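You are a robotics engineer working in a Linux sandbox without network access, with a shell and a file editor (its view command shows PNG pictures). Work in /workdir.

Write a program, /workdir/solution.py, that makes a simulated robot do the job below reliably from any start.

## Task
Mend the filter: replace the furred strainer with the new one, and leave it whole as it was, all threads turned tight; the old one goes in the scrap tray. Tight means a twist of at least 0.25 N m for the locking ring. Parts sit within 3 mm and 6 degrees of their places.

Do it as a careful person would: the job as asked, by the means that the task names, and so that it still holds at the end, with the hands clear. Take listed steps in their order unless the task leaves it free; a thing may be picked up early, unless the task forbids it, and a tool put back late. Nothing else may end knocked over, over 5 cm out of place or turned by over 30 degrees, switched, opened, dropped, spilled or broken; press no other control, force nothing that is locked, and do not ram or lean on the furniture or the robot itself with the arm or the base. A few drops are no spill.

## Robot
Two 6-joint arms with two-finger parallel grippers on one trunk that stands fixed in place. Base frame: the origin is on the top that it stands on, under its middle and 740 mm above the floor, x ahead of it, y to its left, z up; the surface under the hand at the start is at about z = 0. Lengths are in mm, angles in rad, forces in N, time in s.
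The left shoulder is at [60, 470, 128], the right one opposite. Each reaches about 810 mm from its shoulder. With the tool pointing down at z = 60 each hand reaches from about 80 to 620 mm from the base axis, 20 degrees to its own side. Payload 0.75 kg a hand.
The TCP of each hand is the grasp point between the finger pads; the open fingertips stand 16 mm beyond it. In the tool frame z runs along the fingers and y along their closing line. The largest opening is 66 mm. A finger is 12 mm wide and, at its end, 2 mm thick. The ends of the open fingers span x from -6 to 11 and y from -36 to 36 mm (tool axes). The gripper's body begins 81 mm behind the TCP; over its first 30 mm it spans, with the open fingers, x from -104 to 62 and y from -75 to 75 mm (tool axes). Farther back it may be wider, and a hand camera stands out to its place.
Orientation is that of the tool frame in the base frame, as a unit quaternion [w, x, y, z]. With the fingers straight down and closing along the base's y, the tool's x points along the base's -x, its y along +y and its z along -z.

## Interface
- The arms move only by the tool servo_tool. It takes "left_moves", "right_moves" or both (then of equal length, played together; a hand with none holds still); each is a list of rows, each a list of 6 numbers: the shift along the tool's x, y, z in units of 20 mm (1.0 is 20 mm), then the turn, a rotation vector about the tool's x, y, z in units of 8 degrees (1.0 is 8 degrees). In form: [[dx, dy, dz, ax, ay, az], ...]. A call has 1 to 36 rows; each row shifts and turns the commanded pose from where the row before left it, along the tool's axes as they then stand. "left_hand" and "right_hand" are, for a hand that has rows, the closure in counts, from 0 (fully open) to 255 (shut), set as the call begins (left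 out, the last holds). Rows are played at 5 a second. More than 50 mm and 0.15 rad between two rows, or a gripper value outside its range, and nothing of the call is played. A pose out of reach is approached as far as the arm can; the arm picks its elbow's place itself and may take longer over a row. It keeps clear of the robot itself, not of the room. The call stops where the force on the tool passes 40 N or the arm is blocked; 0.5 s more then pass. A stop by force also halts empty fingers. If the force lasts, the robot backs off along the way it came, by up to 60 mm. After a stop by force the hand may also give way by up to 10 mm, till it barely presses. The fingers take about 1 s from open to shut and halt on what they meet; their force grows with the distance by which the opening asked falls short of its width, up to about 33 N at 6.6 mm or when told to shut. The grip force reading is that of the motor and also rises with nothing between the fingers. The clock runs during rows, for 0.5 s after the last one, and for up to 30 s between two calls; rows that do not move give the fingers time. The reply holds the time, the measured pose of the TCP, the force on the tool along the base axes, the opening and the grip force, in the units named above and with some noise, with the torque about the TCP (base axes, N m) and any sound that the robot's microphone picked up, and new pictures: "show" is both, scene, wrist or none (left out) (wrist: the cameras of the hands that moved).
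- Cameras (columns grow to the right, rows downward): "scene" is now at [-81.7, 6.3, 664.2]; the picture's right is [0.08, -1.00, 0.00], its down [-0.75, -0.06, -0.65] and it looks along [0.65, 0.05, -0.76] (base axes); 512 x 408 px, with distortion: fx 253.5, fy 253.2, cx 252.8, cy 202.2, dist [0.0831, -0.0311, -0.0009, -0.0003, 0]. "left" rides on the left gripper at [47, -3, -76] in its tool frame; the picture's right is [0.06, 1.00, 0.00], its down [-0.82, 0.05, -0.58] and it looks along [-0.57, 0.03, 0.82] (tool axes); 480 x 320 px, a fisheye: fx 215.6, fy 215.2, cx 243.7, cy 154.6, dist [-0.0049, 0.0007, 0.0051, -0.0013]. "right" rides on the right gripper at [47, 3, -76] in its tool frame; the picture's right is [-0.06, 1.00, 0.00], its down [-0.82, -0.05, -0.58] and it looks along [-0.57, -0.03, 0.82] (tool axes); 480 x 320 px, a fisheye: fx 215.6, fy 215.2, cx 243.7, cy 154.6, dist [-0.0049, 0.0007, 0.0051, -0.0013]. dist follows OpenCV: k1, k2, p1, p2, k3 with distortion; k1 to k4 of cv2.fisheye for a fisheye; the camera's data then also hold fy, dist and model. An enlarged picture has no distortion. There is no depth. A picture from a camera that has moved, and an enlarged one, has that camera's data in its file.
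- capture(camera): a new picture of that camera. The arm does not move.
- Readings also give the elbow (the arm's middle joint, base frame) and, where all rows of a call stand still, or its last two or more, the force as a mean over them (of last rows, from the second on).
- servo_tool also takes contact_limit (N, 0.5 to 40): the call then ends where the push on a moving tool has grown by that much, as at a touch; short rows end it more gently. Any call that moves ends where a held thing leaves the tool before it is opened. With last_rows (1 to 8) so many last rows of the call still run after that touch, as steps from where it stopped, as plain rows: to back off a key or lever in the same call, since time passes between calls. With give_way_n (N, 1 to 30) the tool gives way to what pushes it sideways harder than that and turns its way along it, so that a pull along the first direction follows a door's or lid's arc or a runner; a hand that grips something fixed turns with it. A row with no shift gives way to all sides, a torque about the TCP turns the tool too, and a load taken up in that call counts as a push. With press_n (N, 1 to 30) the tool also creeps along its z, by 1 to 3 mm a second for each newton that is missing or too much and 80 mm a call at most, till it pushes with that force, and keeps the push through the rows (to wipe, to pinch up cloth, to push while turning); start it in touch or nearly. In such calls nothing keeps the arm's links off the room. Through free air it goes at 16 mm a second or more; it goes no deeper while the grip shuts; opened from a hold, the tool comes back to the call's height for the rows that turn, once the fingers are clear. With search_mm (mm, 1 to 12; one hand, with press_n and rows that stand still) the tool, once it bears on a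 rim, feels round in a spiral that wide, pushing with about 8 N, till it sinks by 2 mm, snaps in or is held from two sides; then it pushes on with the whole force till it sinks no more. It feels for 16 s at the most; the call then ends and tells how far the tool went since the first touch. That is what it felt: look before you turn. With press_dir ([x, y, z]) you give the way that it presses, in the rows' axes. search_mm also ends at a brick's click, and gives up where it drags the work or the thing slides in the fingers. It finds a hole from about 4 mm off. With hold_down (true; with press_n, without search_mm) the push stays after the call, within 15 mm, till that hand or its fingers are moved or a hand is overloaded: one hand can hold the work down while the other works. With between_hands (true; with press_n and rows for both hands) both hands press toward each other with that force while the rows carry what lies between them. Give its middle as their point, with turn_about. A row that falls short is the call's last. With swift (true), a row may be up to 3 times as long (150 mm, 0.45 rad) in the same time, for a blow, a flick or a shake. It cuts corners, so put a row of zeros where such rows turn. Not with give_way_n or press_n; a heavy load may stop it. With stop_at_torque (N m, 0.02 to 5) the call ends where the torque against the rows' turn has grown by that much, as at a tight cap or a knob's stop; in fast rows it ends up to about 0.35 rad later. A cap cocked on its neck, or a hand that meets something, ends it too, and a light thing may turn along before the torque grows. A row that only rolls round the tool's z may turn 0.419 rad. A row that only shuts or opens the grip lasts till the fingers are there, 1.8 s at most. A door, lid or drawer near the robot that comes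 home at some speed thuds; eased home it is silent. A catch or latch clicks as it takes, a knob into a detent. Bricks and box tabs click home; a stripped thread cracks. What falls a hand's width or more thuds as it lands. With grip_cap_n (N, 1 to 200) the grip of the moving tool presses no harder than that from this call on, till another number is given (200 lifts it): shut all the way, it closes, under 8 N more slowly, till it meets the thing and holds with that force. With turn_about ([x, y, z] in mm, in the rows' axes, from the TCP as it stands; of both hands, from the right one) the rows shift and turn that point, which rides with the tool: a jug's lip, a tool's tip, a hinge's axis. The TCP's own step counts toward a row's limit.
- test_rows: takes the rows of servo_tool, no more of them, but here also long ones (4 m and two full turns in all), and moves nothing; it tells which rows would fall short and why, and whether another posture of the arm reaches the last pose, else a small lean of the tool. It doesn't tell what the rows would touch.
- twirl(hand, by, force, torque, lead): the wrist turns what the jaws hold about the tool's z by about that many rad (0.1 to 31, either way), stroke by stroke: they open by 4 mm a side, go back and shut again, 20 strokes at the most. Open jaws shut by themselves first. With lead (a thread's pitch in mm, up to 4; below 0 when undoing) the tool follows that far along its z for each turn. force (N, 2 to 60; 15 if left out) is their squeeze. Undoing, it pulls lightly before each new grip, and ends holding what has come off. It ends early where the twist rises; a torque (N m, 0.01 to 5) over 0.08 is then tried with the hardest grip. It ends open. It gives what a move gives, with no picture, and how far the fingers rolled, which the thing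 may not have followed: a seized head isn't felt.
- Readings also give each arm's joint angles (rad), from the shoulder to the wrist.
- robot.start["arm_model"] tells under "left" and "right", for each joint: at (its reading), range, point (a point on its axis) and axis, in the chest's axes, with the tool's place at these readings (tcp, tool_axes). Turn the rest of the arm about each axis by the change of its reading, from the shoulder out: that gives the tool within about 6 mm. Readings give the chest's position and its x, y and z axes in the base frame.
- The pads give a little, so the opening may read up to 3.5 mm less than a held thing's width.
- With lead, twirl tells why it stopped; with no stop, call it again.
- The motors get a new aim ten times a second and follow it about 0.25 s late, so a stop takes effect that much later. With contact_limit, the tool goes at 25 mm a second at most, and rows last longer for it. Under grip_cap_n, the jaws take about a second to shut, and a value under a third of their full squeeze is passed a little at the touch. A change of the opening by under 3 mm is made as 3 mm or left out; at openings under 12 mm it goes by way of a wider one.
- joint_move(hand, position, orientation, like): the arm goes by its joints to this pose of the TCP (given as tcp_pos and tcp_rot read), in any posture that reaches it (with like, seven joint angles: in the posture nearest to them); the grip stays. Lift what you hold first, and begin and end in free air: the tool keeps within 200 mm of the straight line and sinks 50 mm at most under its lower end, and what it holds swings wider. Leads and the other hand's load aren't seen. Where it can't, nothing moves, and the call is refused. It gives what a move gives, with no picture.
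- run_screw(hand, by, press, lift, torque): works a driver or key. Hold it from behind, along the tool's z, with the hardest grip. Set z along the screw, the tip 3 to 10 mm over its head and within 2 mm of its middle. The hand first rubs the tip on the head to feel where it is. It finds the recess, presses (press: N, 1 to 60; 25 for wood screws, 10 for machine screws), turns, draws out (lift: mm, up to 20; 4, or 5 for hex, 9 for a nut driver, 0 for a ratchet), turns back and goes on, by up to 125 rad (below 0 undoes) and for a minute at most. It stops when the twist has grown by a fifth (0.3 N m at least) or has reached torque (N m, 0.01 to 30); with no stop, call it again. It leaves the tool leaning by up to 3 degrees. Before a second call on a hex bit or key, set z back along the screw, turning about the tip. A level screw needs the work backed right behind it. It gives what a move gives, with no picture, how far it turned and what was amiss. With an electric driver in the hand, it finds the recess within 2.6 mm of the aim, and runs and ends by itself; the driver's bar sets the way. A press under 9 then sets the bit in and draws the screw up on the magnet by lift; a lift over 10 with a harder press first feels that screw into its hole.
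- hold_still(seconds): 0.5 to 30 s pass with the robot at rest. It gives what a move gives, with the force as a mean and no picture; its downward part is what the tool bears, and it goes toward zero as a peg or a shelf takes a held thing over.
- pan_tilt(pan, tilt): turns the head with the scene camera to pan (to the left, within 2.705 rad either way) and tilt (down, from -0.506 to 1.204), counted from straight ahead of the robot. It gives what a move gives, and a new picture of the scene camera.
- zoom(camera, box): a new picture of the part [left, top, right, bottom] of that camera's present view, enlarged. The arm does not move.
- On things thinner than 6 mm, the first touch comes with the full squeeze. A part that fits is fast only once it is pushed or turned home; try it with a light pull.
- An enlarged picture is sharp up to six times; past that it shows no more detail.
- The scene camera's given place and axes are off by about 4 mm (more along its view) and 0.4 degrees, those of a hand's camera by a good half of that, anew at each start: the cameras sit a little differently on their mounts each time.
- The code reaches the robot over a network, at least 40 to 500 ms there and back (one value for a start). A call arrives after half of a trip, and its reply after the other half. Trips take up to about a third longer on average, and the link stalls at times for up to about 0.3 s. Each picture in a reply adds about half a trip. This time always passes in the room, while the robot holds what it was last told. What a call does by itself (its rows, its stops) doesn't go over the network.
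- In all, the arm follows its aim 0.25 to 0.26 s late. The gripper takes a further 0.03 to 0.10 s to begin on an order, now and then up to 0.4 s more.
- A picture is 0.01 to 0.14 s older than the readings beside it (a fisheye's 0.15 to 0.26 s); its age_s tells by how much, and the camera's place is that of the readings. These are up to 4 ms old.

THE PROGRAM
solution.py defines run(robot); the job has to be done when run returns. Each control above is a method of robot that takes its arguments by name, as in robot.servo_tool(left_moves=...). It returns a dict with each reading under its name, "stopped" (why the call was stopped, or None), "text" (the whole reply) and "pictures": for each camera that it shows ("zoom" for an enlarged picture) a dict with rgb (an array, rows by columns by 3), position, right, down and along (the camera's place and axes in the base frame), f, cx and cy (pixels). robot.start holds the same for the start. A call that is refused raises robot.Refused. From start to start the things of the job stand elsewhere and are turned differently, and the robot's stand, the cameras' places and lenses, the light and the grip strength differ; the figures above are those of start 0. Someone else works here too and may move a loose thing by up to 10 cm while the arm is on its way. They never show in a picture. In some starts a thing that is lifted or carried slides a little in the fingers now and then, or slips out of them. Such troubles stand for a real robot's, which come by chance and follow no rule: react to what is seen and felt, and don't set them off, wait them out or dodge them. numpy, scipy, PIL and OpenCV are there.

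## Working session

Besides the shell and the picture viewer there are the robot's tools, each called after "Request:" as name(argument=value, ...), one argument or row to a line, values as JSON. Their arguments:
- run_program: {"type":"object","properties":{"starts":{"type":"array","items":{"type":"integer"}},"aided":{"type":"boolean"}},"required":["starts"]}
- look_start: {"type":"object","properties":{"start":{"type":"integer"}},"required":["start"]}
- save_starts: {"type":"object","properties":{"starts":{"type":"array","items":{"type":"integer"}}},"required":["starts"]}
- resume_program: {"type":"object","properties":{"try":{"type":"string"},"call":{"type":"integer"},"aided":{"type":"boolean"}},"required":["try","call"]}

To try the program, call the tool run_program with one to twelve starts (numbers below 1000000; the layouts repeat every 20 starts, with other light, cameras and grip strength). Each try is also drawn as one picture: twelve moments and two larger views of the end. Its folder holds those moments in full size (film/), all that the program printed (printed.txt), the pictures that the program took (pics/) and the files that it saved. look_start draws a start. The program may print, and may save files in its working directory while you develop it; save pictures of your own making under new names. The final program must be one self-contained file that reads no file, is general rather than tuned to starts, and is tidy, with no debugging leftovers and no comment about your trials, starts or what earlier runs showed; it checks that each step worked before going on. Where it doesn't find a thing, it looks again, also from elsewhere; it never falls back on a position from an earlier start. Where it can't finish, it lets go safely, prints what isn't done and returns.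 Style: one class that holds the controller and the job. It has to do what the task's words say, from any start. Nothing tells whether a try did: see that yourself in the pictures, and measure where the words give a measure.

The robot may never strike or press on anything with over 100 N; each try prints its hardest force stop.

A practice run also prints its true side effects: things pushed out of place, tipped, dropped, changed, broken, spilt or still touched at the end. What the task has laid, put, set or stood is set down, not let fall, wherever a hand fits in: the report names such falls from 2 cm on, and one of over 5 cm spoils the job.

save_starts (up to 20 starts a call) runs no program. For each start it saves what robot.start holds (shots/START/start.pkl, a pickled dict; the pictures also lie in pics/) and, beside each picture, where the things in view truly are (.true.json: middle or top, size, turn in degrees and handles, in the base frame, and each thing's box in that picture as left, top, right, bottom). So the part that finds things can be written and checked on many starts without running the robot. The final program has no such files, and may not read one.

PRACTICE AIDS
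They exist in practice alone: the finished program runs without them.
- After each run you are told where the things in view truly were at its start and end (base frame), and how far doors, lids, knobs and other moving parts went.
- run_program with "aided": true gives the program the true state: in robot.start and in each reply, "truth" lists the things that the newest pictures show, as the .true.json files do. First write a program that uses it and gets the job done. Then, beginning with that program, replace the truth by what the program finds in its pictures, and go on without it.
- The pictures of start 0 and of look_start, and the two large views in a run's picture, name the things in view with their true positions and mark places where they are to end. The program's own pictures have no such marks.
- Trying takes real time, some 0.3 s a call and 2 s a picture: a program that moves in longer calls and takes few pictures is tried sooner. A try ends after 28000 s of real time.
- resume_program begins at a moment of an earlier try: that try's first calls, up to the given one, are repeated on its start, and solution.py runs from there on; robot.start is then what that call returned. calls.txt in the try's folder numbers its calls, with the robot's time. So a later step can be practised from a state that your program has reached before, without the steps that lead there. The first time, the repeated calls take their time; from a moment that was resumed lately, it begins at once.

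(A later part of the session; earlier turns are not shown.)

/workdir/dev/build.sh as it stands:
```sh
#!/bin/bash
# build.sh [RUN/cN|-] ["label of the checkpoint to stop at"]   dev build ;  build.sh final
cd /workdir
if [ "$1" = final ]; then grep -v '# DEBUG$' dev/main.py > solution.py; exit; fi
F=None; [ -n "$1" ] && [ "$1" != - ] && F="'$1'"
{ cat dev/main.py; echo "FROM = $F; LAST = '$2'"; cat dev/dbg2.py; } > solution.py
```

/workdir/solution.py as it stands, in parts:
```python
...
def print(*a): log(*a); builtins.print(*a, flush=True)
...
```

```bash
cd /workdir; sed -n 830,1243p dev/main.py
```

```text
        return np.pad(cells[fit][np.argsort(-score[fit])], ((0, 0), (0, 1)))

    # ---- the ring ----

    def ring_place(self):
        return self.head(self.ring_height + RING_GRIP)

    def swing(self, hand, start, end, lift=0.0, free=True, **options):
        """Carry the hand round the filter's axis; a gripped ring rises or sinks along its thread."""
        climb = 0 if free else PITCH / (2 * np.pi)
        angles = np.linspace(start, end, 2 + int(abs(end - start) / 0.095))[1:]
        heights = np.clip(self.ring_height + climb * (angles - start), RING_TIGHT, RING_FREE)
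        self.ring_height = heights[-1]
        path = [self.station(hand, self.head(z + RING_GRIP + lift), a) for z, a in zip(heights, angles)]
        self.go(hand, *path, free=free, **options)

    def swing_range(self, hand):
        """The swings between which the wrist keeps clear of the camera's mast."""
        angles = np.linspace(-RING_SWING, RING_SWING, 19)
        wrists = np.array([moved(self.station(hand, self.ring_place(), a), -200 * UP) for a in angles])
        angles = angles[(np.linalg.norm(wrists[:, :2], axis=1) > 135) | (np.abs(angles) < 0.35)]
        return angles[0], angles[-1]

    def reach_for_ring(self, hand):
        """Straddle the bowl, calibrate over the whole swing and come down to the ring."""
        self.use(hand)
        self.guide[hand] = grip_frame(RING_LEAN)
        self.view_head(hand, 50, 170)
        self.go(hand, self.station(hand, self.head(140)), self.station(hand, self.head(95)))
        low, high = self.swing_range(hand)
        for start, end in ((0, low), (low, high), (high, 0)):
            self.go(hand, *(self.station(hand, self.head(95), a) for a in np.linspace(start, end, 7)[1:]))
            self.look(hand)
        self.settle(hand, self.head(85), 1.5)
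        self.go(hand, self.station(hand, self.ring_place()), step=8)
        return low, high

    def grip_ring(self, hand, start, end):
        """Swing the open fingers to the start of a stroke and shut them on the ring."""
        self.swing(hand, start, end)
        self.look(hand)
        self.settle(hand, self.ring_place(), 1.2, end)
        if abs(self.jaws(hand, True) - RING_WIDTH) > 2.5:
            raise RuntimeError("the fingers missed the ring")
        self.unsettle_head(1.0, 0.01)

    def leave_ring(self, hand, angle):
        self.go(hand, self.station(hand, self.head(85), angle), step=8)
        self.go(hand, *(self.station(hand, self.head(100), a) for a in np.linspace(angle, 0, 7)))

    def measure_ring(self, hand):
        """The height at which the ring is seen."""
        self.look(hand)
        fit = self.sight(hand, [frame(self.head(self.ring_height))], RING, variances(0.7, 0.7, 4, 0.02, 0.02, 1e-3))
        self.debug_part("ring", fit.pose)  # DEBUG
        if fit.share < 0.4:
            raise RuntimeError("the ring is not to be seen")
        return fit.pose[2, 3]

    def twist(self, hand):
        """The torque about the filter's axis that resists tightening."""
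        lever = (self.pose(hand)[:3, 3] - self.head()) / 1000
        return self.reading[hand + "_moment"][2] + np.cross(lever, self.force(hand))[2]

    def unscrew(self):
        """Turn the ring back until it comes up off its thread."""
        hand = self.nearest_hand(self.head())
        low, high = self.reach_for_ring(hand)
        angle, came_up = 0.0, False
        for _ in range(int(4 * 2 * np.pi / (high - low))):
            self.grip_ring(hand, angle, low)
            angle, came_up = self.loosening_stroke(hand, low, high)
            self.relax(hand)
            self.jaws(hand, False)
            if came_up:
                break
        self.leave_ring(hand, angle)
        height = self.measure_ring(hand)
        if not came_up or height < RING_FREE - 3:
            self.ring_height = np.clip(height, RING_TIGHT, RING_FREE)
            raise RuntimeError("the ring is still on its thread")
        self.ring_height, self.screwed = RING_FREE, False

    def loosening_stroke(self, hand, start, end):
        """Turn the gripped ring back. Returns the swing reached and whether the ring is free.

        A free ring jams if it is turned on while it rests on the thread, so the last strokes pull it clear.
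        """
        height = self.point(hand)[2]
        lift = height - self.ring_place()[2]
        if self.ring_height < RING_FREE - 1.3:
            self.swing(hand, start, end, lift, free=False, stop_at_torque=0.6)
            self.debug_stroke(hand)  # DEBUG
            return end, False
        if self.comes_up(hand, start, height):
            return start, True
        self.swing(hand, start, end, lift + RING_PULL / 2, free=False, stop_at_torque=0.3)
        self.debug_stroke(hand)  # DEBUG
        return end, self.comes_up(hand, end, height)

    def comes_up(self, hand, angle, height):
        """Whether the gripped ring follows a light pull; if so, it is brought back to just above its thread.

        It is to slide the last bit by itself, because a gripped ring meets the thread with a jerk.
        """
        self.go(hand, self.station(hand, self.head(height + RING_PULL), angle), free=False)
        self.debug("rise", self.point(hand)[2] - height, self.force(hand))  # DEBUG
        if self.point(hand)[2] < height + 0.4 * RING_PULL:
            return False
        self.go(hand, self.station(hand, self.head(height + 0.6 * RING_PULL), angle), free=False)
        self.debug("back", self.point(hand)[2] - height, self.force(hand))  # DEBUG
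        return True

    def tighten(self):
        """Run the ring down its thread until the twist rises, and check that it got there."""
        hand = self.nearest_hand(self.head())
        low, high = self.reach_for_ring(hand)
        angle, twists, self.screwed = 0.0, [], True
        for _ in range(int(5 * 2 * np.pi / (high - low))):
            self.grip_ring(hand, angle, high)
            angle = self.tightening_stroke(hand, high, low, twists)
            self.debug_stroke(hand)  # DEBUG
            self.relax(hand)
            self.jaws(hand, False)
            if at_stop(twists):
                break
        self.unsettle_head(3.0, 0.1)
        self.leave_ring(hand, angle)
        if self.measure_ring(hand) > RING_TIGHT + 3:
            self.unscrew()
            raise RuntimeError("the ring does not go down its thread")
        if np.mean(excess(twists)[-2:]) < TWIST_ENOUGH:
            raise RuntimeError("the ring is not tight")
        self.tight = True

    def tightening_stroke(self, hand, angle, end, twists):
        """Turn the gripped ring, in ever smaller steps as it nears its stop. Returns the swing reached."""
        while angle > end + 1e-6 and not at_stop(twists):
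            step = 0.05 if excess(twists)[-1] > 0.13 else 0.12 if self.ring_height < RING_TIGHT + 1.2 else 0.6
            step = min(step, angle - end)
            self.swing(hand, angle, angle - step, free=False)
            angle -= step
            twists.append(self.twist(hand))
            self.debug("twist", angle, self.ring_height, twists[-1], excess(twists)[-1], self.force(hand))  # DEBUG
        return angle

    # ---- the parts ----

    def whereabouts(self, hand, name, search=0.0):
        """Look at a part and return where its foot is."""
        if name in self.stack:
            self.look(hand)
            return self.head(PARTS[name].seat)
        self.inspect(hand, name, search)
        return self.places[name]

    def clearance(self, name, tool):
        """How far the open hand at this pose keeps from the things around a part."""
        things = [(place, SCRAP_TRAY if other == "scrap tray" else self.shape(other))
                  for other, place in self.places.items() if other != name]
        if name not in self.stack:
            things.append((self.head(), self.filter_shape()))
        points = moved(tool, OPEN_HAND)
        return min(np.maximum(np.linalg.norm(points[:, :2] - place[:2], axis=1) - np.linalg.norm(piece.size),
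                              points[:, 2] - piece.high).min() for place, shape in things for piece in shape)

    def choose_approach(self, hand, name, foot, goal):
        """Set the hand's lean and return its swing: clear of the robot and of other things, and not tried in vain."""
        grip = foot + UP * PARTS[name].grip
        best_lean = self.lean_for(hand, max(TRAVEL_HEIGHT, carrying_height(name) + PARTS[name].grip), foot, goal)
        tried = [swing for other, place, swing in self.tried if other == name and np.linalg.norm(place - foot) < 20]
        ways = []
        for lean, swing in product({best_lean, 0.05, 0.2, 0.35, 0.55, 0.7}, np.linspace(-1.5, 1.5, 11)):
            room = self.clearance(name, self.station(hand, grip, swing, lean))
            cost = 3 * abs(swing) + 15 * abs(lean - best_lean) + 6 * sum(abs(swing - old) < 0.4 for old in tried)
            if room > -3:
                ways.append((cost - min(room, 12), lean, swing))
        around = [np.r_[grip[:2], TRAVEL_HEIGHT], *(grip + [x, y, 0] for x, y in product((-8, 8), repeat=2))]
        for _, lean, swing in sorted(ways):
            if self.can_reach(hand, [self.station(hand, place, swing, lean) for place in around]):
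                self.guide[hand] = grip_frame(lean)
                self.debug("approach", name, foot, best_lean, lean, swing, self.clearance(name, self.station(hand, grip, swing)))  # DEBUG
                self.tried.append((name, foot, swing))
                return swing
        raise RuntimeError("the %s cannot be got at" % name)

    def shut_on(self, hand, name):
        opening = self.jaws(hand, True)
        self.debug("take", name, opening, self.force(hand))  # DEBUG
        if abs(opening - PARTS[name].width) > 2:
            raise RuntimeError("the fingers missed the %s" % name)

    def take(self, hand, name, goal):
        """Grip a part, lift it clear and check that it came."""
        part, fitted = PARTS[name], name in self.stack
        foot = self.head(part.seat) if fitted else self.places[name]
        self.use(hand)
        swing = self.choose_approach(hand, name, foot, goal)
        station = partial(self.station, hand, swing=swing)
        self.travel(hand, foot + UP * (part.top + 25), swing=swing)
        foot = self.whereabouts(hand, name, 25)
        self.go(hand, station(foot + UP * (part.top + 18)))
        foot = self.whereabouts(hand, name)
        self.go(hand, station(foot + UP * (part.grip + 8)), step=12)
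        foot = self.whereabouts(hand, name)
        self.settle(hand, foot + UP * part.grip, 1.0, swing)
        self.shut_on(hand, name)
        x, _, z = moved(inverse(self.pose(hand) @ self.guide[hand]), foot)
        self.guide[hand] = self.as_gripped[hand] = self.guide[hand] @ frame([x, 0, z])
        self.held[hand] = name
        self.places.pop(name, None)
        if fitted:
            self.stack.remove(name)
            self.unsettle_head(0.5, 0.005)
        for rise in (4, 10, 16, 23):
            self.go(hand, station(foot + UP * rise), free=False)
            self.debug("lift", rise, self.point(hand) - foot, self.force(hand))  # DEBUG
            if self.point(hand)[2] < foot[2] + rise - 13:
                self.go(hand, station(foot), free=False)
                self.release(hand)
                if fitted and name == "bowl":
                    self.stack.append(name)
                    self.screwed = True
                raise RuntimeError("the %s is stuck" % name)
        self.go(hand, station(np.r_[foot[:2], carrying_height(name)]), step=12)
        self.check_load(hand)

    def check_load(self, hand):
        name = self.held[hand]
        if abs(self.reading[hand + "_opening"] - PARTS[name].width) > 4:
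            raise RuntimeError("the %s has slipped out" % name)
        self.inspect_load(hand)

    def carry(self, hand, place):
        """Bring the held part over the place, checking just short of it that it still hangs clear."""
        height = carrying_height(self.held[hand])
        back = (self.point(hand) - place)[:2]
        for stop in [off_mast(place[:2] + 75 * unit(back))] * int(np.linalg.norm(back) > 90) + [place[:2]]:
            self.travel(hand, np.r_[stop, height], height)
            self.check_load(hand)

    def let_go(self, hand):
        """Open the fingers round the standing part and draw them up past its top."""
        top, foot = PARTS[self.held[hand]].top, self.point(hand)
        self.release(hand)
        self.go(hand, self.station(hand, foot + UP * (top + 22)), step=12)
        return foot

    def set_down(self, hand, place):
        """Lower the held part until it stands at the place, let go and check that it stays."""
        name = self.held[hand]
        self.carry(hand, place)
        self.go(hand, self.station(hand, place + UP * 45))
        self.check_load(hand)
        self.go(hand, self.station(hand, place + UP * 18), step=8)
        if self.lower(hand, place) > 12:
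            raise RuntimeError("something is under the %s" % name)
        self.places[name] = self.let_go(hand)
        self.inspect(hand, name, 12)

    def put_away(self, hand):
        """Stand the held part on the table, or the old strainer in the scrap tray."""
        self.make_room(hand)
        if self.held[hand] != "old strainer":
            self.set_down(hand, self.free_spots(hand)[0])
            return
        self.carry(hand, self.places["scrap tray"])
        tray = self.find("scene", SCRAP_TRAY)
        if tray is not None:
            self.places["scrap tray"] = np.r_[tray[:2, 3], 4]
        self.set_down(hand, self.places["scrap tray"])

    def turning_place(self, hand, name):
        """A free spot near the robot, and a swing at which the hand can lean far both ways there."""
        spots = self.free_spots(hand)
        for spot, swing in product(spots[spots[:, 0] < 280][::15], (1.5, -1.5, 1.0, -1.0, 0.5, -0.5)):
            tools = [self.station(hand, spot + UP * z, swing, lean)
                     for z, lean in product((PARTS[name].grip, TRAVEL_HEIGHT), LOW_LEANS)]
            if min(self.clearance(name, tool) for tool in tools) > 20 and self.can_reach(hand, tools):
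                self.debug("turning", spot, swing)  # DEBUG
                return spot, swing
        raise RuntimeError("there is no room to turn the %s over" % name)

    def turn_over(self, hand):
        """Stand a low part on the table and turn it upside down, by two quarter turns with a new grip in between."""
        name = self.held[hand]
        part, (forth, back) = PARTS[name], LOW_LEANS
        spot, swing = self.turning_place(hand, name)
        station = partial(self.station, hand, swing=swing)
        self.set_down(hand, spot)
        self.go(hand, self.station(hand, spot + UP * TRAVEL_HEIGHT), station(spot + UP * TRAVEL_HEIGHT, lean=forth),
                station(spot + UP * (part.top + 18), lean=forth))
        grip = self.whereabouts(hand, name) + UP * part.grip
        ahead = (station(grip) @ self.guide[hand])[:3, 0]
        for place in (grip, grip + (part.top / 2 - part.grip) * ahead):
            self.guide[hand] = grip_frame(forth)
            self.go(hand, station(place + UP * 8))
            self.settle(hand, place, 1.0, swing)
            self.shut_on(hand, name)
            self.go(hand, station(grip + UP * 12), station(grip + UP * 12, lean=back))
            self.guide[hand] = grip_frame(back)
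            self.lower(hand, grip, swing)
            self.release(hand)
            self.go(hand, station(grip + UP * 8))

    def remove(self, name):
        """Take a part off the filter, or from where it should not be, and put it away."""
        place = self.places.get(name, self.head())
        goal = self.places["scrap tray"] if name == "old strainer" else place
        hand = self.nearest_hand(place, goal)
        self.take(hand, name, goal)
        self.put_away(hand)

    def install(self, name):
        """Fetch a part and lower it onto the filter."""
        hand, part = self.nearest_hand(self.head(), self.places[name]), PARTS[name]
        self.take(hand, name, self.head())
        outward = np.r_[unit(self.outward(hand, self.head())), 0]
        for shift in (0, 0, -1.5, 1.5):
            self.carry(hand, self.head())
            self.travel(hand, self.head(part.entry + 22), 0)
            self.look(hand)
            self.check_load(hand)
            seat = self.head(part.seat) + shift * outward
            self.go(hand, self.station(hand, np.r_[seat[:2], part.entry + 12]), step=6)
            self.settle(hand, np.r_[seat[:2], part.entry + 6], 1.0)
            if self.lower(hand, seat) < 4:
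                break
        else:
            if name == "cap":
                self.turn_over(hand)
            raise RuntimeError("the %s did not go on" % name)
        self.let_go(hand)
        self.stack.append(name)
        self.unsettle_head(0.5, 0.005)
        self.look(hand)
        if not self.is_seated(hand, name, frame(self.head())):
            raise RuntimeError("the %s is not seated" % name)

    # ---- the job ----

    def take_stock(self):
        """Draw the hands back and find everything that is not in them."""
        for hand in sorted(HANDS, key=lambda hand: hand != self.active):
            self.withdraw(hand)
        self.active = None
        self.lens["scene"] = self.table = self.call("pan_tilt", pan=0.0, tilt=1.0)["pictures"]["scene"]
        head = self.locate("filter", PLATE)
        self.belief[SLOT["head"]] = *head[:2, 3], np.arctan2(head[1, 0], head[0, 0])
        self.unsettle_head(7, 0.012)
        free = [name for name in PARTS if name not in self.held.values()]
        if not self.screwed:
            while self.stack and not self.is_seated("scene", self.stack[-1], head):
                self.stack.pop()
            for name in free:
                if PARTS[name].tier == len(self.stack) and self.is_seated("scene", name, head):
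                    self.stack.append(name)
        self.places = {"scrap tray": np.r_[self.locate("scrap tray", SCRAP_TRAY)[:2, 3], 4]}
        for name in free:
            if name not in self.stack:
                self.places[name] = np.r_[self.locate(name, self.shape(name))[:2, 3], 2]

    def is_scrapped(self):
        place = self.places.get("old strainer")
        return place is not None and np.linalg.norm(place - self.places["scrap tray"]) < 60

    def undone(self):
        """What is left of the job."""
        left = [] if self.is_scrapped() else ["put the old strainer in the scrap tray"]
        left += ["fit the " + name for i, name in enumerate(ORDER) if self.stack[:i + 1] != ORDER[:i + 1]]
        return left + ([] if self.tight else ["tighten the ring"])

    def work(self):
        """Carry the job on from the state that it is in."""
        for hand in HANDS:
            if self.held[hand]:
                self.put_away(hand)
        while self.stack != ORDER[:len(self.stack)]:
            if self.screwed:
                self.unscrew()
            self.remove(self.stack[-1])
        if not self.is_scrapped():
            self.remove("old strainer")
        for name in ORDER[len(self.stack):]:
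            self.install(name)
        if not self.tight:
            self.tighten()

    def give_up(self):
        """Set down what is held, take the hands clear and tell what is left."""
        for hand, action in product(HANDS, (self.withdraw, self.put_away, self.withdraw)):
            if self.held[hand] or action == self.withdraw:
                try:
                    action(hand)
                except self.troubles as trouble:
                    print("Trouble: %s." % trouble)
        print("Not done: %s." % (", ".join(self.undone()) or "the last check"))

    def run(self):
        """Work until a fresh look shows nothing left to do; after any trouble, begin with a fresh look."""
        for _ in range(ATTEMPTS):
            try:
                self.take_stock()
                if not self.undone():
                    print("The filter is mended.")
                    return
                self.work()
            except self.troubles as trouble:
                print("Trouble: %s." % trouble)
        self.give_up()


def run(robot):
    FilterChange(robot).run()
```

```bash
cd /workdir; dev/build.sh final; grep -c DEBUG solution.py; grep -n "debug" solution.py; awk 'length > 120' solution.py | wc -l; wc -l solution.py; python3 -m pyflakes solution.py 2>&1 | head; python3 - <<'E'
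import ast,re
s=open('/workdir/solution.py').read()
t=ast.parse(s)
names=[n.name for n in ast.walk(t) if isinstance(n,ast.FunctionDef)]
for n in t.body:
    if isinstance(n,ast.Assign):
        for x in ast.walk(n.targets[0]):
            if isinstance(x,ast.Name): names.append(x.id)
print([n for n in names if len(re.findall(r'\b'+n+r'\b',s))<2])
E
cp dev/main.py dev/main_061.py; cp solution.py dev/final_061.py
```

```text
0
0
1220 solution.py
python3.13: No module named pyflakes
['__init__']
```

Request:
run_program(
  starts=[134,135,136,137,138,139,140,141,142,143,144,145],
)

```text
start 134: the program ran to its end; ended at 716 s after 551 calls; force stops 0; side effects: none; picture: runs/061_start134/film.png
truly, at the start (base frame, mm): inlet filter head middle [273.0, -125.0, 36.0], turned -112.0 degrees; new strainer middle [284.0, 88.0, 43.0], turned -68.0 degrees; centring cap middle [273.0, -125.0, 136.0], turned -112.0 degrees; filter bowl middle [273.0, -125.0, 103.0], turned -112.0 degrees; locking ring middle [273.0, -125.0, 54.0], turned -112.0 degrees; furred strainer middle [273.0, -125.0, 97.0], turned -112.0 degrees; scrap top [327.0, -321.0, 4.0], turned -79.0 degrees; scrap tray middle [327.0, -321.0, 13.0], turned -79.0 degrees; cartridge tray middle [319.0, 162.0, 7.0], turned -68.0 degrees
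truly, at the end (base frame, mm): inlet filter head middle [263.0, -141.0, 36.0], turned -114.0 degrees; new strainer middle [263.0, -141.0, 97.0], turned -72.0 degrees; centring cap middle [264.0, -140.0, 136.0], turned -108.0 degrees; filter bowl middle [263.0, -141.0, 103.0], turned -111.0 degrees; locking ring middle [263.0, -141.0, 54.0], turned -111.0 degrees; furred strainer middle [335.0, -335.0, 43.0], turned -143.0 degrees; scrap top [327.0, -321.0, 4.0], turned -79.0 degrees; scrap tray middle [327.0, -321.0, 13.0], turned -79.0 degrees; cartridge tray middle [319.0, 162.0, 7.0], turned -68.0 degrees
The filter is mended.

start 135: the program ran to its end; ended at 970 s after 576 calls; force stops 0; side effects: none; picture: runs/061_start135/film.png
truly, at the start (base frame, mm): inlet filter head middle [206.0, 20.0, 36.0], turned -98.0 degrees; new strainer middle [243.0, 238.0, 43.0], turned -82.0 degrees; centring cap middle [206.0, 20.0, 136.0], turned -98.0 degrees; filter bowl middle [206.0, 20.0, 103.0], turned -98.0 degrees; locking ring middle [206.0, 20.0, 54.0], turned -98.0 degrees; furred strainer middle [206.0, 20.0, 97.0], turned -98.0 degrees; scrap top [257.0, -192.0, 4.0], turned -87.0 degrees; scrap tray middle [257.0, -192.0, 13.0], turned -87.0 degrees; cartridge tray middle [294.0, 301.0, 7.0], turned -82.0 degrees; filter leaflet middle [555.0, 111.0, 133.0], turned -90.0 degrees
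truly, at the end (base frame, mm): inlet filter head middle [202.0, 43.0, 36.0], turned -98.0 degrees; new strainer middle [202.0, 42.0, 97.0], turned -101.0 degrees; centring cap middle [201.0, 42.0, 136.0], turned -98.0 degrees; filter bowl middle [202.0, 43.0, 103.0], turned -95.0 degrees; locking ring middle [202.0, 43.0, 54.0], turned -53.0 degrees; furred strainer middle [269.0, -190.0, 43.0], turned -119.0 degrees; scrap top [257.0, -192.0, 4.0], turned -87.0 degrees; cartridge tray middle [294.0, 301.0, 7.0], turned -82.0 degrees; scrap tray middle [257.0, -192.0, 13.0], turned -87.0 degrees; filter leaflet middle [555.0, 111.0, 133.0], turned -90.0 degrees
The filter is mended.

start 136: the program ran to its end; ended at 858 s after 543 calls; force stops 0; side effects: none; picture: runs/061_start136/film.png
truly, at the start (base frame, mm): inlet filter head middle [253.0, 40.0, 36.0], turned -36.0 degrees; new strainer middle [301.0, 225.0, 43.0], turned -77.0 degrees; centring cap middle [253.0, 40.0, 136.0], turned -36.0 degrees; filter bowl middle [253.0, 40.0, 103.0], turned -36.0 degrees; locking ring middle [253.0, 40.0, 54.0], turned -36.0 degrees; furred strainer middle [253.0, 40.0, 97.0], turned -36.0 degrees; scrap top [312.0, -198.0, 4.0], turned -85.0 degrees; scrap tray middle [312.0, -198.0, 13.0], turned -85.0 degrees; cartridge tray middle [347.0, 292.0, 7.0], turned -77.0 degrees; filter leaflet middle [605.0, 40.0, 133.0], turned -90.0 degrees
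truly, at the end (base frame, mm): inlet filter head middle [248.0, 55.0, 36.0], turned -39.0 degrees; new strainer middle [248.0, 54.0, 97.0], turned -97.0 degrees; centring cap middle [248.0, 54.0, 136.0], turned -38.0 degrees; filter bowl middle [248.0, 54.0, 103.0], turned -21.0 degrees; locking ring middle [248.0, 55.0, 54.0], turned 13.0 degrees; furred strainer middle [322.0, -192.0, 43.0], turned -61.0 degrees; scrap top [312.0, -198.0, 4.0], turned -85.0 degrees; cartridge tray middle [347.0, 292.0, 7.0], turned -77.0 degrees; scrap tray middle [312.0, -198.0, 13.0], turned -85.0 degrees
The filter is mended.

start 137: the program ran to its end; ended at 833 s after 554 calls; force stops 0; side effects: none; picture: runs/061_start137/film.png
truly, at the start (base frame, mm): inlet filter head middle [209.0, 41.0, 36.0], turned -78.0 degrees; new strainer middle [254.0, 271.0, 43.0], turned -100.0 degrees; centring cap middle [209.0, 41.0, 136.0], turned -78.0 degrees; filter bowl middle [209.0, 41.0, 103.0], turned -78.0 degrees; locking ring middle [209.0, 41.0, 54.0], turned -78.0 degrees; furred strainer middle [209.0, 41.0, 97.0], turned -78.0 degrees; scrap top [351.0, -245.0, 4.0], turned -116.0 degrees; cartridge tray middle [322.0, 315.0, 7.0], turned -100.0 degrees; scrap tray middle [351.0, -245.0, 13.0], turned -116.0 degrees; filter leaflet middle [605.0, 40.0, 133.0], turned -90.0 degrees
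truly, at the end (base frame, mm): inlet filter head middle [206.0, 56.0, 36.0], turned -77.0 degrees; new strainer middle [205.0, 56.0, 97.0], turned -125.0 degrees; centring cap middle [205.0, 56.0, 136.0], turned -77.0 degrees; filter bowl middle [206.0, 56.0, 103.0], turned -69.0 degrees; locking ring middle [206.0, 56.0, 55.0], turned -75.0 degrees; furred strainer middle [346.0, -244.0, 43.0], turned -113.0 degrees; scrap top [351.0, -245.0, 4.0], turned -116.0 degrees; cartridge tray middle [322.0, 315.0, 7.0], turned -100.0 degrees; scrap tray middle [351.0, -245.0, 13.0], turned -116.0 degrees
The filter is mended.

start 138: the program ran to its end; ended at 799 s after 583 calls; force stops 0; side effects: none; picture: runs/061_start138/film.png
truly, at the start (base frame, mm): inlet filter head middle [378.0, 32.0, 36.0], turned -62.0 degrees; new strainer middle [268.0, 221.0, 43.0], turned -78.0 degrees; centring cap middle [378.0, 32.0, 136.0], turned -62.0 degrees; filter bowl middle [378.0, 32.0, 103.0], turned -62.0 degrees; locking ring middle [378.0, 32.0, 54.0], turned -62.0 degrees; furred strainer middle [378.0, 32.0, 97.0], turned -62.0 degrees; scrap top [375.0, -191.0, 4.0], turned -61.0 degrees; scrap tray middle [375.0, -191.0, 13.0], turned -61.0 degrees; cartridge tray middle [316.0, 287.0, 7.0], turned -78.0 degrees; filter leaflet middle [605.0, 40.0, 133.0], turned -90.0 degrees
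truly, at the end (base frame, mm): inlet filter head middle [369.0, 46.0, 36.0], turned -63.0 degrees; new strainer middle [369.0, 47.0, 97.0], turned -82.0 degrees; centring cap middle [370.0, 47.0, 136.0], turned -64.0 degrees; filter bowl middle [370.0, 46.0, 103.0], turned -64.0 degrees; locking ring middle [369.0, 46.0, 54.0], turned -32.0 degrees; furred strainer middle [384.0, -189.0, 43.0], turned -45.0 degrees; scrap top [375.0, -191.0, 4.0], turned -61.0 degrees; cartridge tray middle [316.0, 287.0, 7.0], turned -78.0 degrees; scrap tray middle [375.0, -191.0, 13.0], turned -61.0 degrees
Trouble: the old strainer is stuck.
The filter is mended.

start 139: the program ran to its end; ended at 856 s after 543 calls; force stops 0; side effects: none; picture: runs/061_start139/film.png
truly, at the start (base frame, mm): inlet filter head middle [396.0, 63.0, 36.0], turned -120.0 degrees; new strainer middle [250.0, 289.0, 43.0], turned -91.0 degrees; centring cap middle [396.0, 63.0, 136.0], turned -120.0 degrees; filter bowl middle [396.0, 63.0, 103.0], turned -120.0 degrees; locking ring middle [396.0, 63.0, 54.0], turned -120.0 degrees; furred strainer middle [396.0, 63.0, 97.0], turned -120.0 degrees; scrap top [345.0, -163.0, 4.0], turned -112.0 degrees; scrap tray middle [345.0, -163.0, 13.0], turned -112.0 degrees; cartridge tray middle [311.0, 343.0, 7.0], turned -91.0 degrees; filter leaflet middle [605.0, 90.0, 133.0], turned -90.0 degrees
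truly, at the end (base frame, mm): inlet filter head middle [378.0, 83.0, 36.0], turned -125.0 degrees; new strainer middle [378.0, 83.0, 97.0], turned -102.0 degrees; centring cap middle [379.0, 83.0, 136.0], turned -137.0 degrees; filter bowl middle [378.0, 83.0, 103.0], turned -87.0 degrees; locking ring middle [378.0, 83.0, 54.0], turned -85.0 degrees; furred strainer middle [356.0, -150.0, 43.0], turned -133.0 degrees; scrap top [345.0, -163.0, 4.0], turned -112.0 degrees; cartridge tray middle [311.0, 343.0, 7.0], turned -91.0 degrees; scrap tray middle [345.0, -163.0, 13.0], turned -112.0 degrees
The filter is mended.

start 140: the program ran to its end; ended at 750 s after 560 calls; force stops 0; side effects: none; picture: runs/061_start140/film.png
truly, at the start (base frame, mm): inlet filter head middle [314.0, -22.0, 36.0], turned -52.0 degrees; new strainer middle [278.0, 219.0, 43.0], turned -78.0 degrees; centring cap middle [314.0, -22.0, 136.0], turned -52.0 degrees; filter bowl middle [314.0, -22.0, 103.0], turned -52.0 degrees; locking ring middle [314.0, -22.0, 54.0], turned -52.0 degrees; furred strainer middle [314.0, -22.0, 97.0], turned -52.0 degrees; scrap top [329.0, -214.0, 4.0], turned -96.0 degrees; scrap tray middle [329.0, -214.0, 13.0], turned -96.0 degrees; cartridge tray middle [325.0, 285.0, 7.0], turned -78.0 degrees; filter leaflet middle [605.0, 40.0, 133.0], turned -90.0 degrees
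truly, at the end (base frame, mm): inlet filter head middle [306.0, -35.0, 36.0], turned -53.0 degrees; new strainer middle [307.0, -34.0, 97.0], turned -95.0 degrees; centring cap middle [307.0, -35.0, 136.0], turned -7.0 degrees; filter bowl middle [307.0, -34.0, 103.0], turned -64.0 degrees; locking ring middle [306.0, -35.0, 54.0], turned -21.0 degrees; furred strainer middle [334.0, -211.0, 43.0], turned -68.0 degrees; scrap top [329.0, -214.0, 4.0], turned -96.0 degrees; cartridge tray middle [325.0, 285.0, 7.0], turned -78.0 degrees; scrap tray middle [329.0, -214.0, 13.0], turned -96.0 degrees
The filter is mended.

start 141: the program ran to its end; ended at 766 s after 536 calls; force stops 0; side effects: none; picture: runs/061_start141/film.png
truly, at the start (base frame, mm): inlet filter head middle [385.0, 1.0, 36.0], turned -82.0 degrees; new strainer middle [278.0, 171.0, 43.0], turned -74.0 degrees; centring cap middle [385.0, 1.0, 136.0], turned -82.0 degrees; filter bowl middle [385.0, 1.0, 103.0], turned -82.0 degrees; locking ring middle [385.0, 1.0, 54.0], turned -82.0 degrees; furred strainer middle [385.0, 1.0, 97.0], turned -82.0 degrees; scrap top [322.0, -254.0, 4.0], turned -110.0 degrees; cartridge tray middle [321.0, 240.0, 7.0], turned -74.0 degrees; scrap tray middle [322.0, -254.0, 13.0], turned -110.0 degrees; filter leaflet middle [605.0, -10.0, 133.0], turned -90.0 degrees
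truly, at the end (base frame, mm): inlet filter head middle [377.0, 13.0, 36.0], turned -84.0 degrees; new strainer middle [377.0, 12.0, 97.0], turned -75.0 degrees; centring cap middle [377.0, 12.0, 136.0], turned -83.0 degrees; filter bowl middle [377.0, 12.0, 103.0], turned -84.0 degrees; locking ring middle [377.0, 13.0, 55.0], turned -44.0 degrees; furred strainer middle [338.0, -253.0, 43.0], turned -100.0 degrees; scrap top [322.0, -254.0, 4.0], turned -110.0 degrees; scrap tray middle [322.0, -254.0, 13.0], turned -110.0 degrees; cartridge tray middle [321.0, 240.0, 7.0], turned -74.0 degrees
The filter is mended.

start 142: the program ran to its end; ended at 719 s after 549 calls; force stops 0; side effects: none; picture: runs/061_start142/film.png
truly, at the start (base frame, mm): inlet filter head middle [298.0, 3.0, 36.0], turned -53.0 degrees; new strainer middle [231.0, 206.0, 43.0], turned -85.0 degrees; centring cap middle [298.0, 3.0, 136.0], turned -53.0 degrees; filter bowl middle [298.0, 3.0, 103.0], turned -53.0 degrees; locking ring middle [298.0, 3.0, 54.0], turned -53.0 degrees; furred strainer middle [298.0, 3.0, 97.0], turned -53.0 degrees; scrap top [276.0, -231.0, 4.0], turned -61.0 degrees; scrap tray middle [276.0, -231.0, 13.0], turned -61.0 degrees; cartridge tray middle [286.0, 267.0, 7.0], turned -85.0 degrees; filter leaflet middle [555.0, -10.0, 133.0], turned -90.0 degrees
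truly, at the end (base frame, mm): inlet filter head middle [293.0, 14.0, 36.0], turned -53.0 degrees; new strainer middle [293.0, 14.0, 97.0], turned -90.0 degrees; centring cap middle [293.0, 14.0, 136.0], turned -52.0 degrees; filter bowl middle [293.0, 13.0, 103.0], turned -13.0 degrees; locking ring middle [293.0, 14.0, 54.0], turned 0.0 degrees; furred strainer middle [294.0, -232.0, 43.0], turned -69.0 degrees; scrap top [276.0, -231.0, 4.0], turned -61.0 degrees; cartridge tray middle [286.0, 267.0, 7.0], turned -85.0 degrees; scrap tray middle [276.0, -231.0, 13.0], turned -61.0 degrees
The filter is mended.

start 143: the program ran to its end; ended at 705 s after 570 calls; force stops 0; side effects: none; picture: runs/061_start143/film.png
truly, at the start (base frame, mm): inlet filter head middle [401.0, 53.0, 36.0], turned -124.0 degrees; new strainer middle [271.0, 253.0, 43.0], turned -83.0 degrees; centring cap middle [401.0, 53.0, 136.0], turned -124.0 degrees; filter bowl middle [401.0, 53.0, 103.0], turned -124.0 degrees; locking ring middle [401.0, 53.0, 54.0], turned -124.0 degrees; furred strainer middle [401.0, 53.0, 97.0], turned -124.0 degrees; scrap top [333.0, -219.0, 4.0], turned -84.0 degrees; cartridge tray middle [324.0, 315.0, 7.0], turned -83.0 degrees; scrap tray middle [333.0, -219.0, 13.0], turned -84.0 degrees; filter leaflet middle [611.0, 28.0, 133.0], turned -90.0 degrees
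truly, at the end (base frame, mm): inlet filter head middle [391.0, 67.0, 36.0], turned -126.0 degrees; new strainer middle [390.0, 66.0, 97.0], turned -91.0 degrees; centring cap middle [390.0, 67.0, 136.0], turned -109.0 degrees; filter bowl middle [390.0, 67.0, 103.0], turned -107.0 degrees; locking ring middle [391.0, 67.0, 54.0], turned -80.0 degrees; furred strainer middle [337.0, -212.0, 43.0], turned -102.0 degrees; scrap top [333.0, -219.0, 4.0], turned -84.0 degrees; cartridge tray middle [324.0, 315.0, 7.0], turned -83.0 degrees; scrap tray middle [333.0, -219.0, 13.0], turned -84.0 degrees
Trouble: the old strainer is stuck.
The filter is mended.

start 144: the program ran to its end; ended at 803 s after 547 calls; force stops 0; side effects: none; picture: runs/061_start144/film.png
truly, at the start (base frame, mm): inlet filter head middle [317.0, 53.0, 36.0], turned -57.0 degrees; new strainer middle [227.0, 275.0, 43.0], turned -102.0 degrees; centring cap middle [317.0, 53.0, 136.0], turned -57.0 degrees; filter bowl middle [317.0, 53.0, 103.0], turned -57.0 degrees; locking ring middle [317.0, 53.0, 54.0], turned -57.0 degrees; furred strainer middle [317.0, 53.0, 97.0], turned -57.0 degrees; scrap top [292.0, -218.0, 4.0], turned -84.0 degrees; cartridge tray middle [297.0, 316.0, 7.0], turned -102.0 degrees; scrap tray middle [292.0, -218.0, 13.0], turned -84.0 degrees; filter leaflet middle [555.0, 40.0, 133.0], turned -90.0 degrees
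truly, at the end (base frame, mm): inlet filter head middle [311.0, 64.0, 36.0], turned -58.0 degrees; new strainer middle [311.0, 64.0, 97.0], turned -111.0 degrees; centring cap middle [311.0, 64.0, 136.0], turned -58.0 degrees; filter bowl middle [311.0, 64.0, 103.0], turned -56.0 degrees; locking ring middle [311.0, 64.0, 54.0], turned -25.0 degrees; furred strainer middle [293.0, -222.0, 43.0], turned -75.0 degrees; scrap top [292.0, -218.0, 4.0], turned -84.0 degrees; cartridge tray middle [297.0, 316.0, 7.0], turned -102.0 degrees; scrap tray middle [292.0, -218.0, 13.0], turned -84.0 degrees
The filter is mended.

start 145: the program ran to its end; ended at 711 s after 533 calls; force stops 0; side effects: none; picture: runs/061_start145/film.png
truly, at the start (base frame, mm): inlet filter head middle [246.0, -78.0, 36.0], turned -86.0 degrees; new strainer middle [270.0, 146.0, 43.0], turned -83.0 degrees; centring cap middle [246.0, -78.0, 136.0], turned -86.0 degrees; filter bowl middle [246.0, -78.0, 103.0], turned -86.0 degrees; locking ring middle [246.0, -78.0, 54.0], turned -86.0 degrees; furred strainer middle [246.0, -78.0, 97.0], turned -86.0 degrees; scrap top [326.0, -252.0, 4.0], turned -93.0 degrees; scrap tray middle [326.0, -252.0, 13.0], turned -93.0 degrees; cartridge tray middle [323.0, 207.0, 7.0], turned -83.0 degrees; filter leaflet middle [604.0, -8.0, 133.0], turned -91.0 degrees
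truly, at the end (base frame, mm): inlet filter head middle [239.0, -93.0, 36.0], turned -88.0 degrees; new strainer middle [239.0, -92.0, 97.0], turned -99.0 degrees; centring cap middle [239.0, -92.0, 136.0], turned -117.0 degrees; filter bowl middle [239.0, -92.0, 103.0], turned -83.0 degrees; locking ring middle [239.0, -93.0, 54.0], turned -49.0 degrees; furred strainer middle [330.0, -254.0, 43.0], turned -108.0 degrees; scrap top [326.0, -252.0, 4.0], turned -93.0 degrees; scrap tray middle [326.0, -252.0, 13.0], turned -93.0 degrees; cartridge tray middle [323.0, 207.0, 7.0], turned -83.0 degrees
The filter is mended.
```

```bash
cd /workdir; ls runs/061_start138 | head; head -c 600 runs/061_start138/calls.txt; echo; grep -n "_hand" runs/061_start138/calls.txt | cut -c1-140 | sed -n 24,50p
```

```text
calls.txt
film
film.png
pics
printed.txt
solution.py
1 0.9 s servo_tool
2 1.8 s servo_tool
3 6.1 s servo_tool
4 7.0 s servo_tool
5 7.9 s servo_tool
6 13.3 s servo_tool
7 14.6 s pan_tilt
8 14.9 s capture
9 15.9 s zoom
10 16.2 s capture
11 17.2 s zoom
12 17.5 s capture
13 18.0 s zoom
14 19.6 s servo_tool
15 19.8 s zoom
16 24.1 s servo_tool
17 24.3 s zoom
18 25.7 s servo_tool
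19 25.9 s zoom
20 27.4 s servo_tool
21 27.6 s zoom
22 29.4 s servo_tool
23 32.5 s servo_tool
24 32.7 s zoom
25 38.6 s servo_tool
26 38.8 s zoom
27 42.1 s servo_tool
28 42.3 s zoom
29 43.3 s servo_tool
30 44.8 s servo_tool
31 47.9 s servo_tool
32 48.1 s zoom
33 49.3 s servo_too
```

View /workdir/runs/061_start138/film.png

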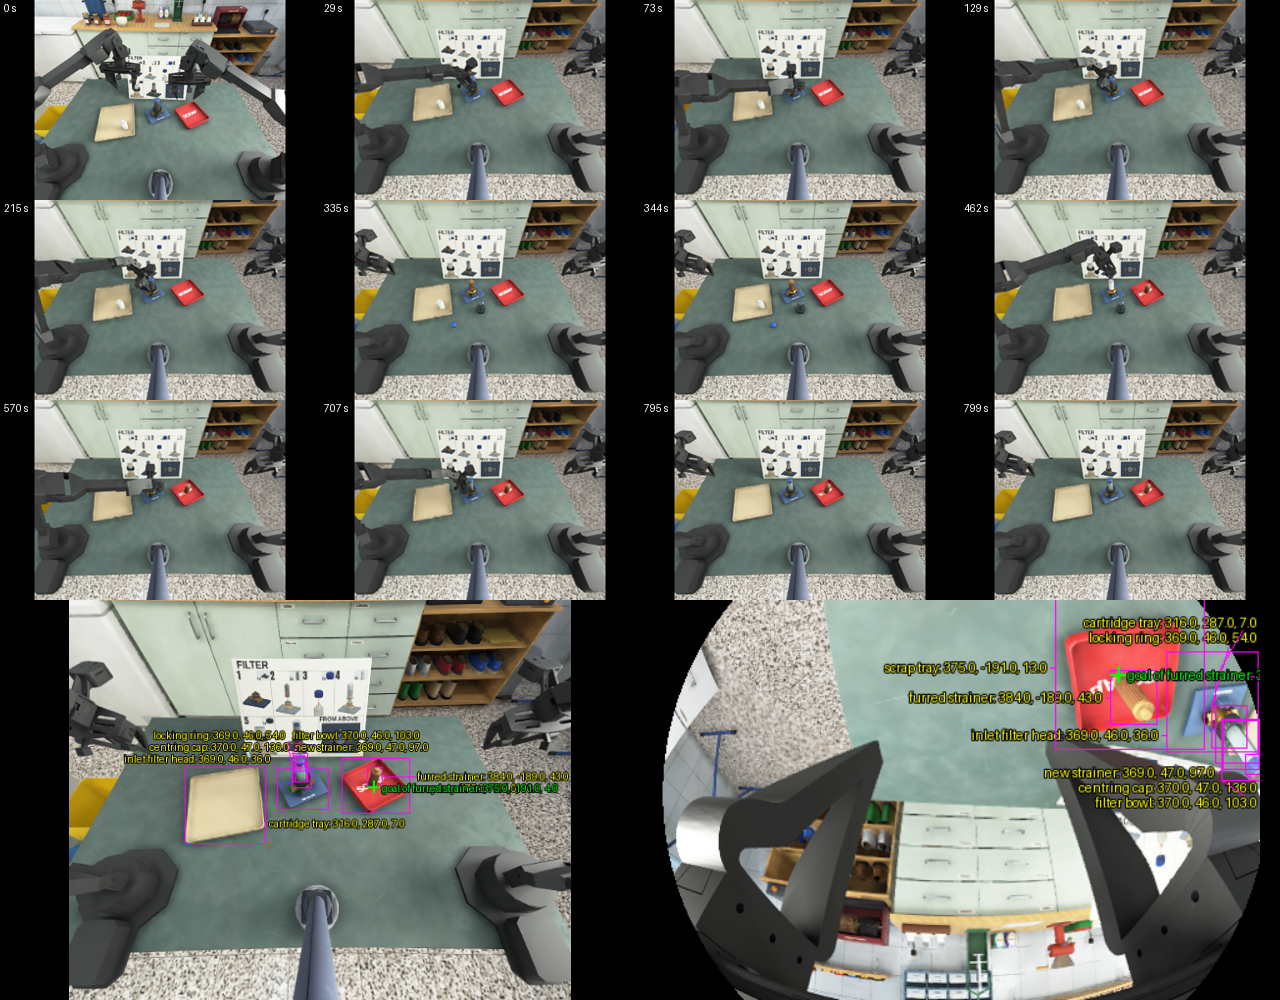

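```bash
cd /workdir; cat dev/x58.py; cat dev/dbg2.py | head -120; grep -n pan_tilt runs/061_start138/calls.txt runs/061_start143/calls.txt runs/052_start119/calls.txt
```

```text
def adopt(robot, start):
    first = pickle.load(open('/workdir/shots/%d/start.pkl' % start, 'rb'))
    pics = {c: robot.capture(camera=c)['pictures'][c] for c in ('scene', 'left', 'right')}
    r = robot.hold_still(seconds=0.5)
    class R:
        Refused = robot.Refused
        def __getattr__(s, n): return getattr(robot, n)
    rr = R(); rr.start = dict(first, **{k: v for k, v in r.items() if k != 'pictures'}); rr.start['pictures'] = pics
    d = D.fresh(rr); d.cast = {c: colour_cast(p) for c, p in first['pictures'].items()}
    return d
_call = D.call
def call(self, name, **k):
    r = _call(self, name, **k)
    if getattr(self, 'watch', False) and name == 'servo_tool':
        t = self.truth.get('centring cap'); h = self.active
        log('      [%d] cap' % self.ncall, t and (t['centre'], t['tilt']), 'point', self.point(h), 'F', self.force(h), self.reading[h + '_opening'])
    return r
D.call = call
_turn = D.turn_over
def turn_over(self, hand):
    self.checkpoint('turn over'); self.watch = True
    try: _turn(self, hand)
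    finally: self.watch = False
    t = self.truth.get('centring cap'); print('turned over:', t and (t['centre'], t['tilt']))
D.turn_over = turn_over
def run(robot):
    d = adopt(robot, 132); d.stack = ['old strainer']; d.screwed = False; d.ring_height = RING_FREE
    try: d.run()
    except SystemExit: pass

import pickle, os, time, traceback, builtins
np.set_printoptions(precision=2, suppress=True, linewidth=200)
TN = {'filter': 'inlet filter head', 'bowl': 'filter bowl', 'cap': 'centring cap', 'old strainer': 'furred strainer', 'ring': 'locking ring'}
LOG = open('log.txt', 'w')
def log(*a): builtins.print(*a, file=LOG, flush=True)
def print(*a): log(*a); builtins.print(*a, flush=True)
PKEYS = ('rgb', 'position', 'right', 'down', 'along', 'f', 'cx', 'cy', 'fy', 'dist', 'model', 'cast')
class D(FilterChange):
    ncall = 0; npic = 0; ncheck = 0; truth = {}; skip_stock = False
    def debug(self, *a, picture=None):
        tag = ''
        if picture is not None:
            I = cv2.resize(picture['rgb'][:, :, ::-1], None, fx=1.5, fy=1.5, interpolation=cv2.INTER_CUBIC)
            for m, t, _ in sorted(picture.get('marks', []), key=lambda m: -m[2])[:1]:
                for q in t: cv2.circle(I, tuple(int(x) for x in (q * 1.5 + .25).round()), 2, (0, 255, 0), -1)
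                for q in m: cv2.circle(I, tuple(int(x) for x in (q * 1.5 + .25).round()), 1, (0, 0, 255), -1)
            os.makedirs('dbg', exist_ok=True); self.npic += 1
            tag = 'dbg/%03d_%d.jpg' % (self.ncall, self.npic); cv2.imwrite(tag, I, [1, 88])
        log('[%d]' % self.ncall, *[round(float(x), 2) if isinstance(x, (float, np.floating)) else x for x in a], tag)
    def debug_fit(self, camera, shape, fit, picture):
        k = [1, 1, 1, 57, 57, 57]
        self.debug('sight', camera, shape[0].tint, fit.change * k, np.sqrt(np.diag(fit.covariance)) * k, fit.share, 'n', len(picture.get('marks', [])), picture=picture)
    def sight(self, camera, guesses, shape, prior, *a, **k):
        keep = dict(camera=camera, pose=guesses[0], guesses=guesses, cam=self.camera(camera), shape=[tuple(p) for p in shape], prior=prior, a=a, k=k)
        r = super().sight(camera, guesses, shape, prior, *a, **k)
        pic = {x: v for x, v in self.lastzoom.items() if x in PKEYS}
        os.makedirs('sights', exist_ok=True)
        pickle.dump(dict(keep, picture=pic, result=tuple(r)[1:], truth=dict(self.truth), blocked=np.packbits(self.blocked(camera, pic, not k.get('is_load'))) if camera in HANDS else None), open('sights/%03d.pkl' % self.ncall, 'wb'))
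        return r
    def inspect_load(self, hand):
        g = self.guide[hand]; super().inspect_load(hand); d = gap(g, self.guide[hand])
        hold = moved(inverse(self.guide[hand]), GRIP_POINT); log('      hold', hold)
        if np.linalg.norm(d[:3]) > 6: print('[%d] load %s moved' % (self.ncall, self.held[hand]), d * [1, 1, 1, 57, 57, 57], 'hold', hold)
    def debug_head(self, hand):
        t = self.truth.get(TN['filter'])
        e = (self.head()[:2] - t['centre'][:2], round((np.degrees(self.belief[-1]) - t['yaw'] + 90) % 180 - 90, 1)) if t else ''
        log('      head', self.head()[:2], 'yaw %.1f' % np.degrees(self.belief[-1]), 'err', *e, 'off', self.belief[SLOT[hand]] * 1e3)
    def debug_part(self, name, pose):
        t = self.truth.get(TN.get(name, name)); e = ()
        if t:
            h = t['size'][2] / 2; e = ('err', moved(pose, UP * h) - t['centre'], 'true tilt', t['tilt'])
        log('      part', name, pose[:3, 3], 'tilt', np.degrees(pose[:2, 2]), *e)
    def debug_stroke(self, hand):
        t = self.truth.get(TN['ring']); u = self.truth.get(TN['filter'])
        log('[%d] stroke' % self.ncall, 'ring %.1f' % self.ring_height, 'p', self.point(hand) - self.ring_place(), 'F', self.force(hand), 'tw %.2f' % self.twist(hand), self.reading[hand + '_opening'],
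              *(('T ring', t['yaw'], t['foot_top_z'][0], 'head', u['centre'][:2], u['yaw']) if t and u else ()))
    def call(self, name, **k):
        r = super().call(name, **k); self.ncall += 1
        if name == 'zoom': self.lastzoom = dict(r['pictures']['zoom'], cast=self.cast[k['camera']])
        for t in r.get('truth') or []: self.truth[t['name']] = t
        if r.get('stopped'): print('[%d] STOPPED' % self.ncall, name, r['stopped'])
        extra = [l for l in r['text'].split('\n') if l and not l.startswith(('clock', 'left', 'right', 'chest', 'head pan', 'taken')) and 'f, cx and cy' not in l and 'every row is in reach' not in l and 'stops so far' not in l]
        if extra: print('[%d] TEXT' % self.ncall, name, str(extra)[:150])
        return r
    def checkpoint(self, label):
        name = 'c%d' % self.ncheck; self.ncheck += 1
        pickle.dump({k: v for k, v in self.__dict__.items() if k not in ('robot', 'lastzoom', 'troubles', 'debug')}, open(name + '.pkl', 'wb'))
        log('CHECKPOINT', name, 'call', self.ncall, 'clock', self.reading.get('clock'), 'real %.0f' % (time.time() - T0), '=====', label)
        if LAST and label == LAST: raise SystemExit
    @classmethod
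    def restore(cls, robot, path):
        s = cls.__new__(cls); s.__dict__.update(pickle.load(open('/workdir/runs/' + path + '.pkl', 'rb'))); s.robot = robot; s.troubles = (RuntimeError, ValueError, robot.Refused)
        s.skip_stock = True
        if not hasattr(s, 'cast'): s.cast = {c: colour_cast(p) for c, p in s.lens.items()}
        return s
    @classmethod
    def fresh(cls, robot):
        s = cls(robot); s.truth = {t['name']: t for t in robot.start.get('truth', [])}
        return s
    def take_stock(self):
        if self.skip_stock: self.skip_stock = False; return
        self.checkpoint('stock'); super().take_stock(); log('STOCK', self.stack, self.places, self.held)
    def unscrew(self): self.checkpoint('unscrew'); super().unscrew()
    def remove(self, name): self.checkpoint('remove ' + name); super().remove(name)
    def install(self, name): self.checkpoint('install ' + name); super().install(name)
    def tighten(self): self.checkpoint('tighten'); super().tighten()
    def tightening_stroke(self, hand, angle, end, twists):
        r = super().tightening_stroke(hand, angle, end, twists)
        if at_stop(twists): print('last twists', np.array(twists[-4:]), 'excess', excess(twists)[-2:])
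        return r
T0 = time.time()
def run(robot):
    d = D.restore(robot, FROM) if FROM else D.fresh(robot)
    try: d.run()
    except SystemExit: pass
runs/061_start138/calls.txt:7:7 14.6 s pan_tilt
runs/061_start138/calls.txt:215:215 339.0 s pan_tilt
runs/061_start138/calls.txt:577:577 795.2 s pan_tilt
runs/061_start143/calls.txt:7:7 14.3 s pan_tilt
runs/061_start143/calls.txt:210:210 304.9 s pan_tilt
runs/061_start143/calls.txt:564:564 702.5 s pan_tilt
runs/052_start119/calls.txt:7:7 13.8 s pan_tilt
runs/052_start119/calls.txt:230:230 341.6 s pan_tilt
runs/052_start119/calls.txt:593:593 777.8 s pan_tilt
```

```bash
cd /workdir; sed -n 178,211p runs/061_start143/calls.txt | tr '\n' ';'; ls shots | tr '\n' ' '
```

```text
178 267.3 s servo_tool;179 268.6 s servo_tool;180 269.8 s servo_tool;181 269.9 s zoom;182 274.9 s servo_tool;183 276.3 s servo_tool;184 276.4 s zoom;185 281.0 s servo_tool;186 281.1 s zoom;187 282.4 s servo_tool;188 282.4 s zoom;189 282.6 s test_rows;190 284.4 s servo_tool;191 284.4 s zoom;192 285.5 s servo_tool;193 285.5 s zoom;194 286.8 s servo_tool;195 286.9 s zoom;196 287.7 s servo_tool;197 289.1 s servo_tool;198 289.9 s servo_tool;199 290.6 s servo_tool;200 291.4 s servo_tool;201 292.2 s servo_tool;202 293.0 s servo_tool;203 294.4 s servo_tool;204 295.1 s servo_tool;205 295.9 s servo_tool;206 301.5 s servo_tool;207 302.3 s servo_tool;208 303.1 s servo_tool;209 303.8 s servo_tool;210 304.9 s pan_tilt;211 305.0 s capture;0 1 10 11 111 118 119 12 13 132 14 15 16 17 18 19 2 3 4 5 6 7 8 9 98 
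```

Request:
save_starts(
  starts=[138,143],
)

```text
shots/138: start.pkl, pics/000_scene.true.json, pics/000_right.true.json, pics/000_left.true.json
shots/143: start.pkl, pics/000_scene.true.json, pics/000_right.true.json, pics/000_left.true.json
```

```bash
cd /workdir; cat > solution.py <<'E'
def show(r):
    print(r['right_tcp_pos'], r['right_contact_force'], r['right_moment'], r['right_opening'], r['right_joint angles'])
def run(robot):
    show(robot.start)
    r = robot.zoom(camera='right', box=[140, 60, 340, 260])
    for t in r.get('truth', []):
        if t['name'] in ('furred strainer', 'inlet filter head'): print(t['name'], t['centre'], t['tilt'])
E
```

```text
(no output)
```

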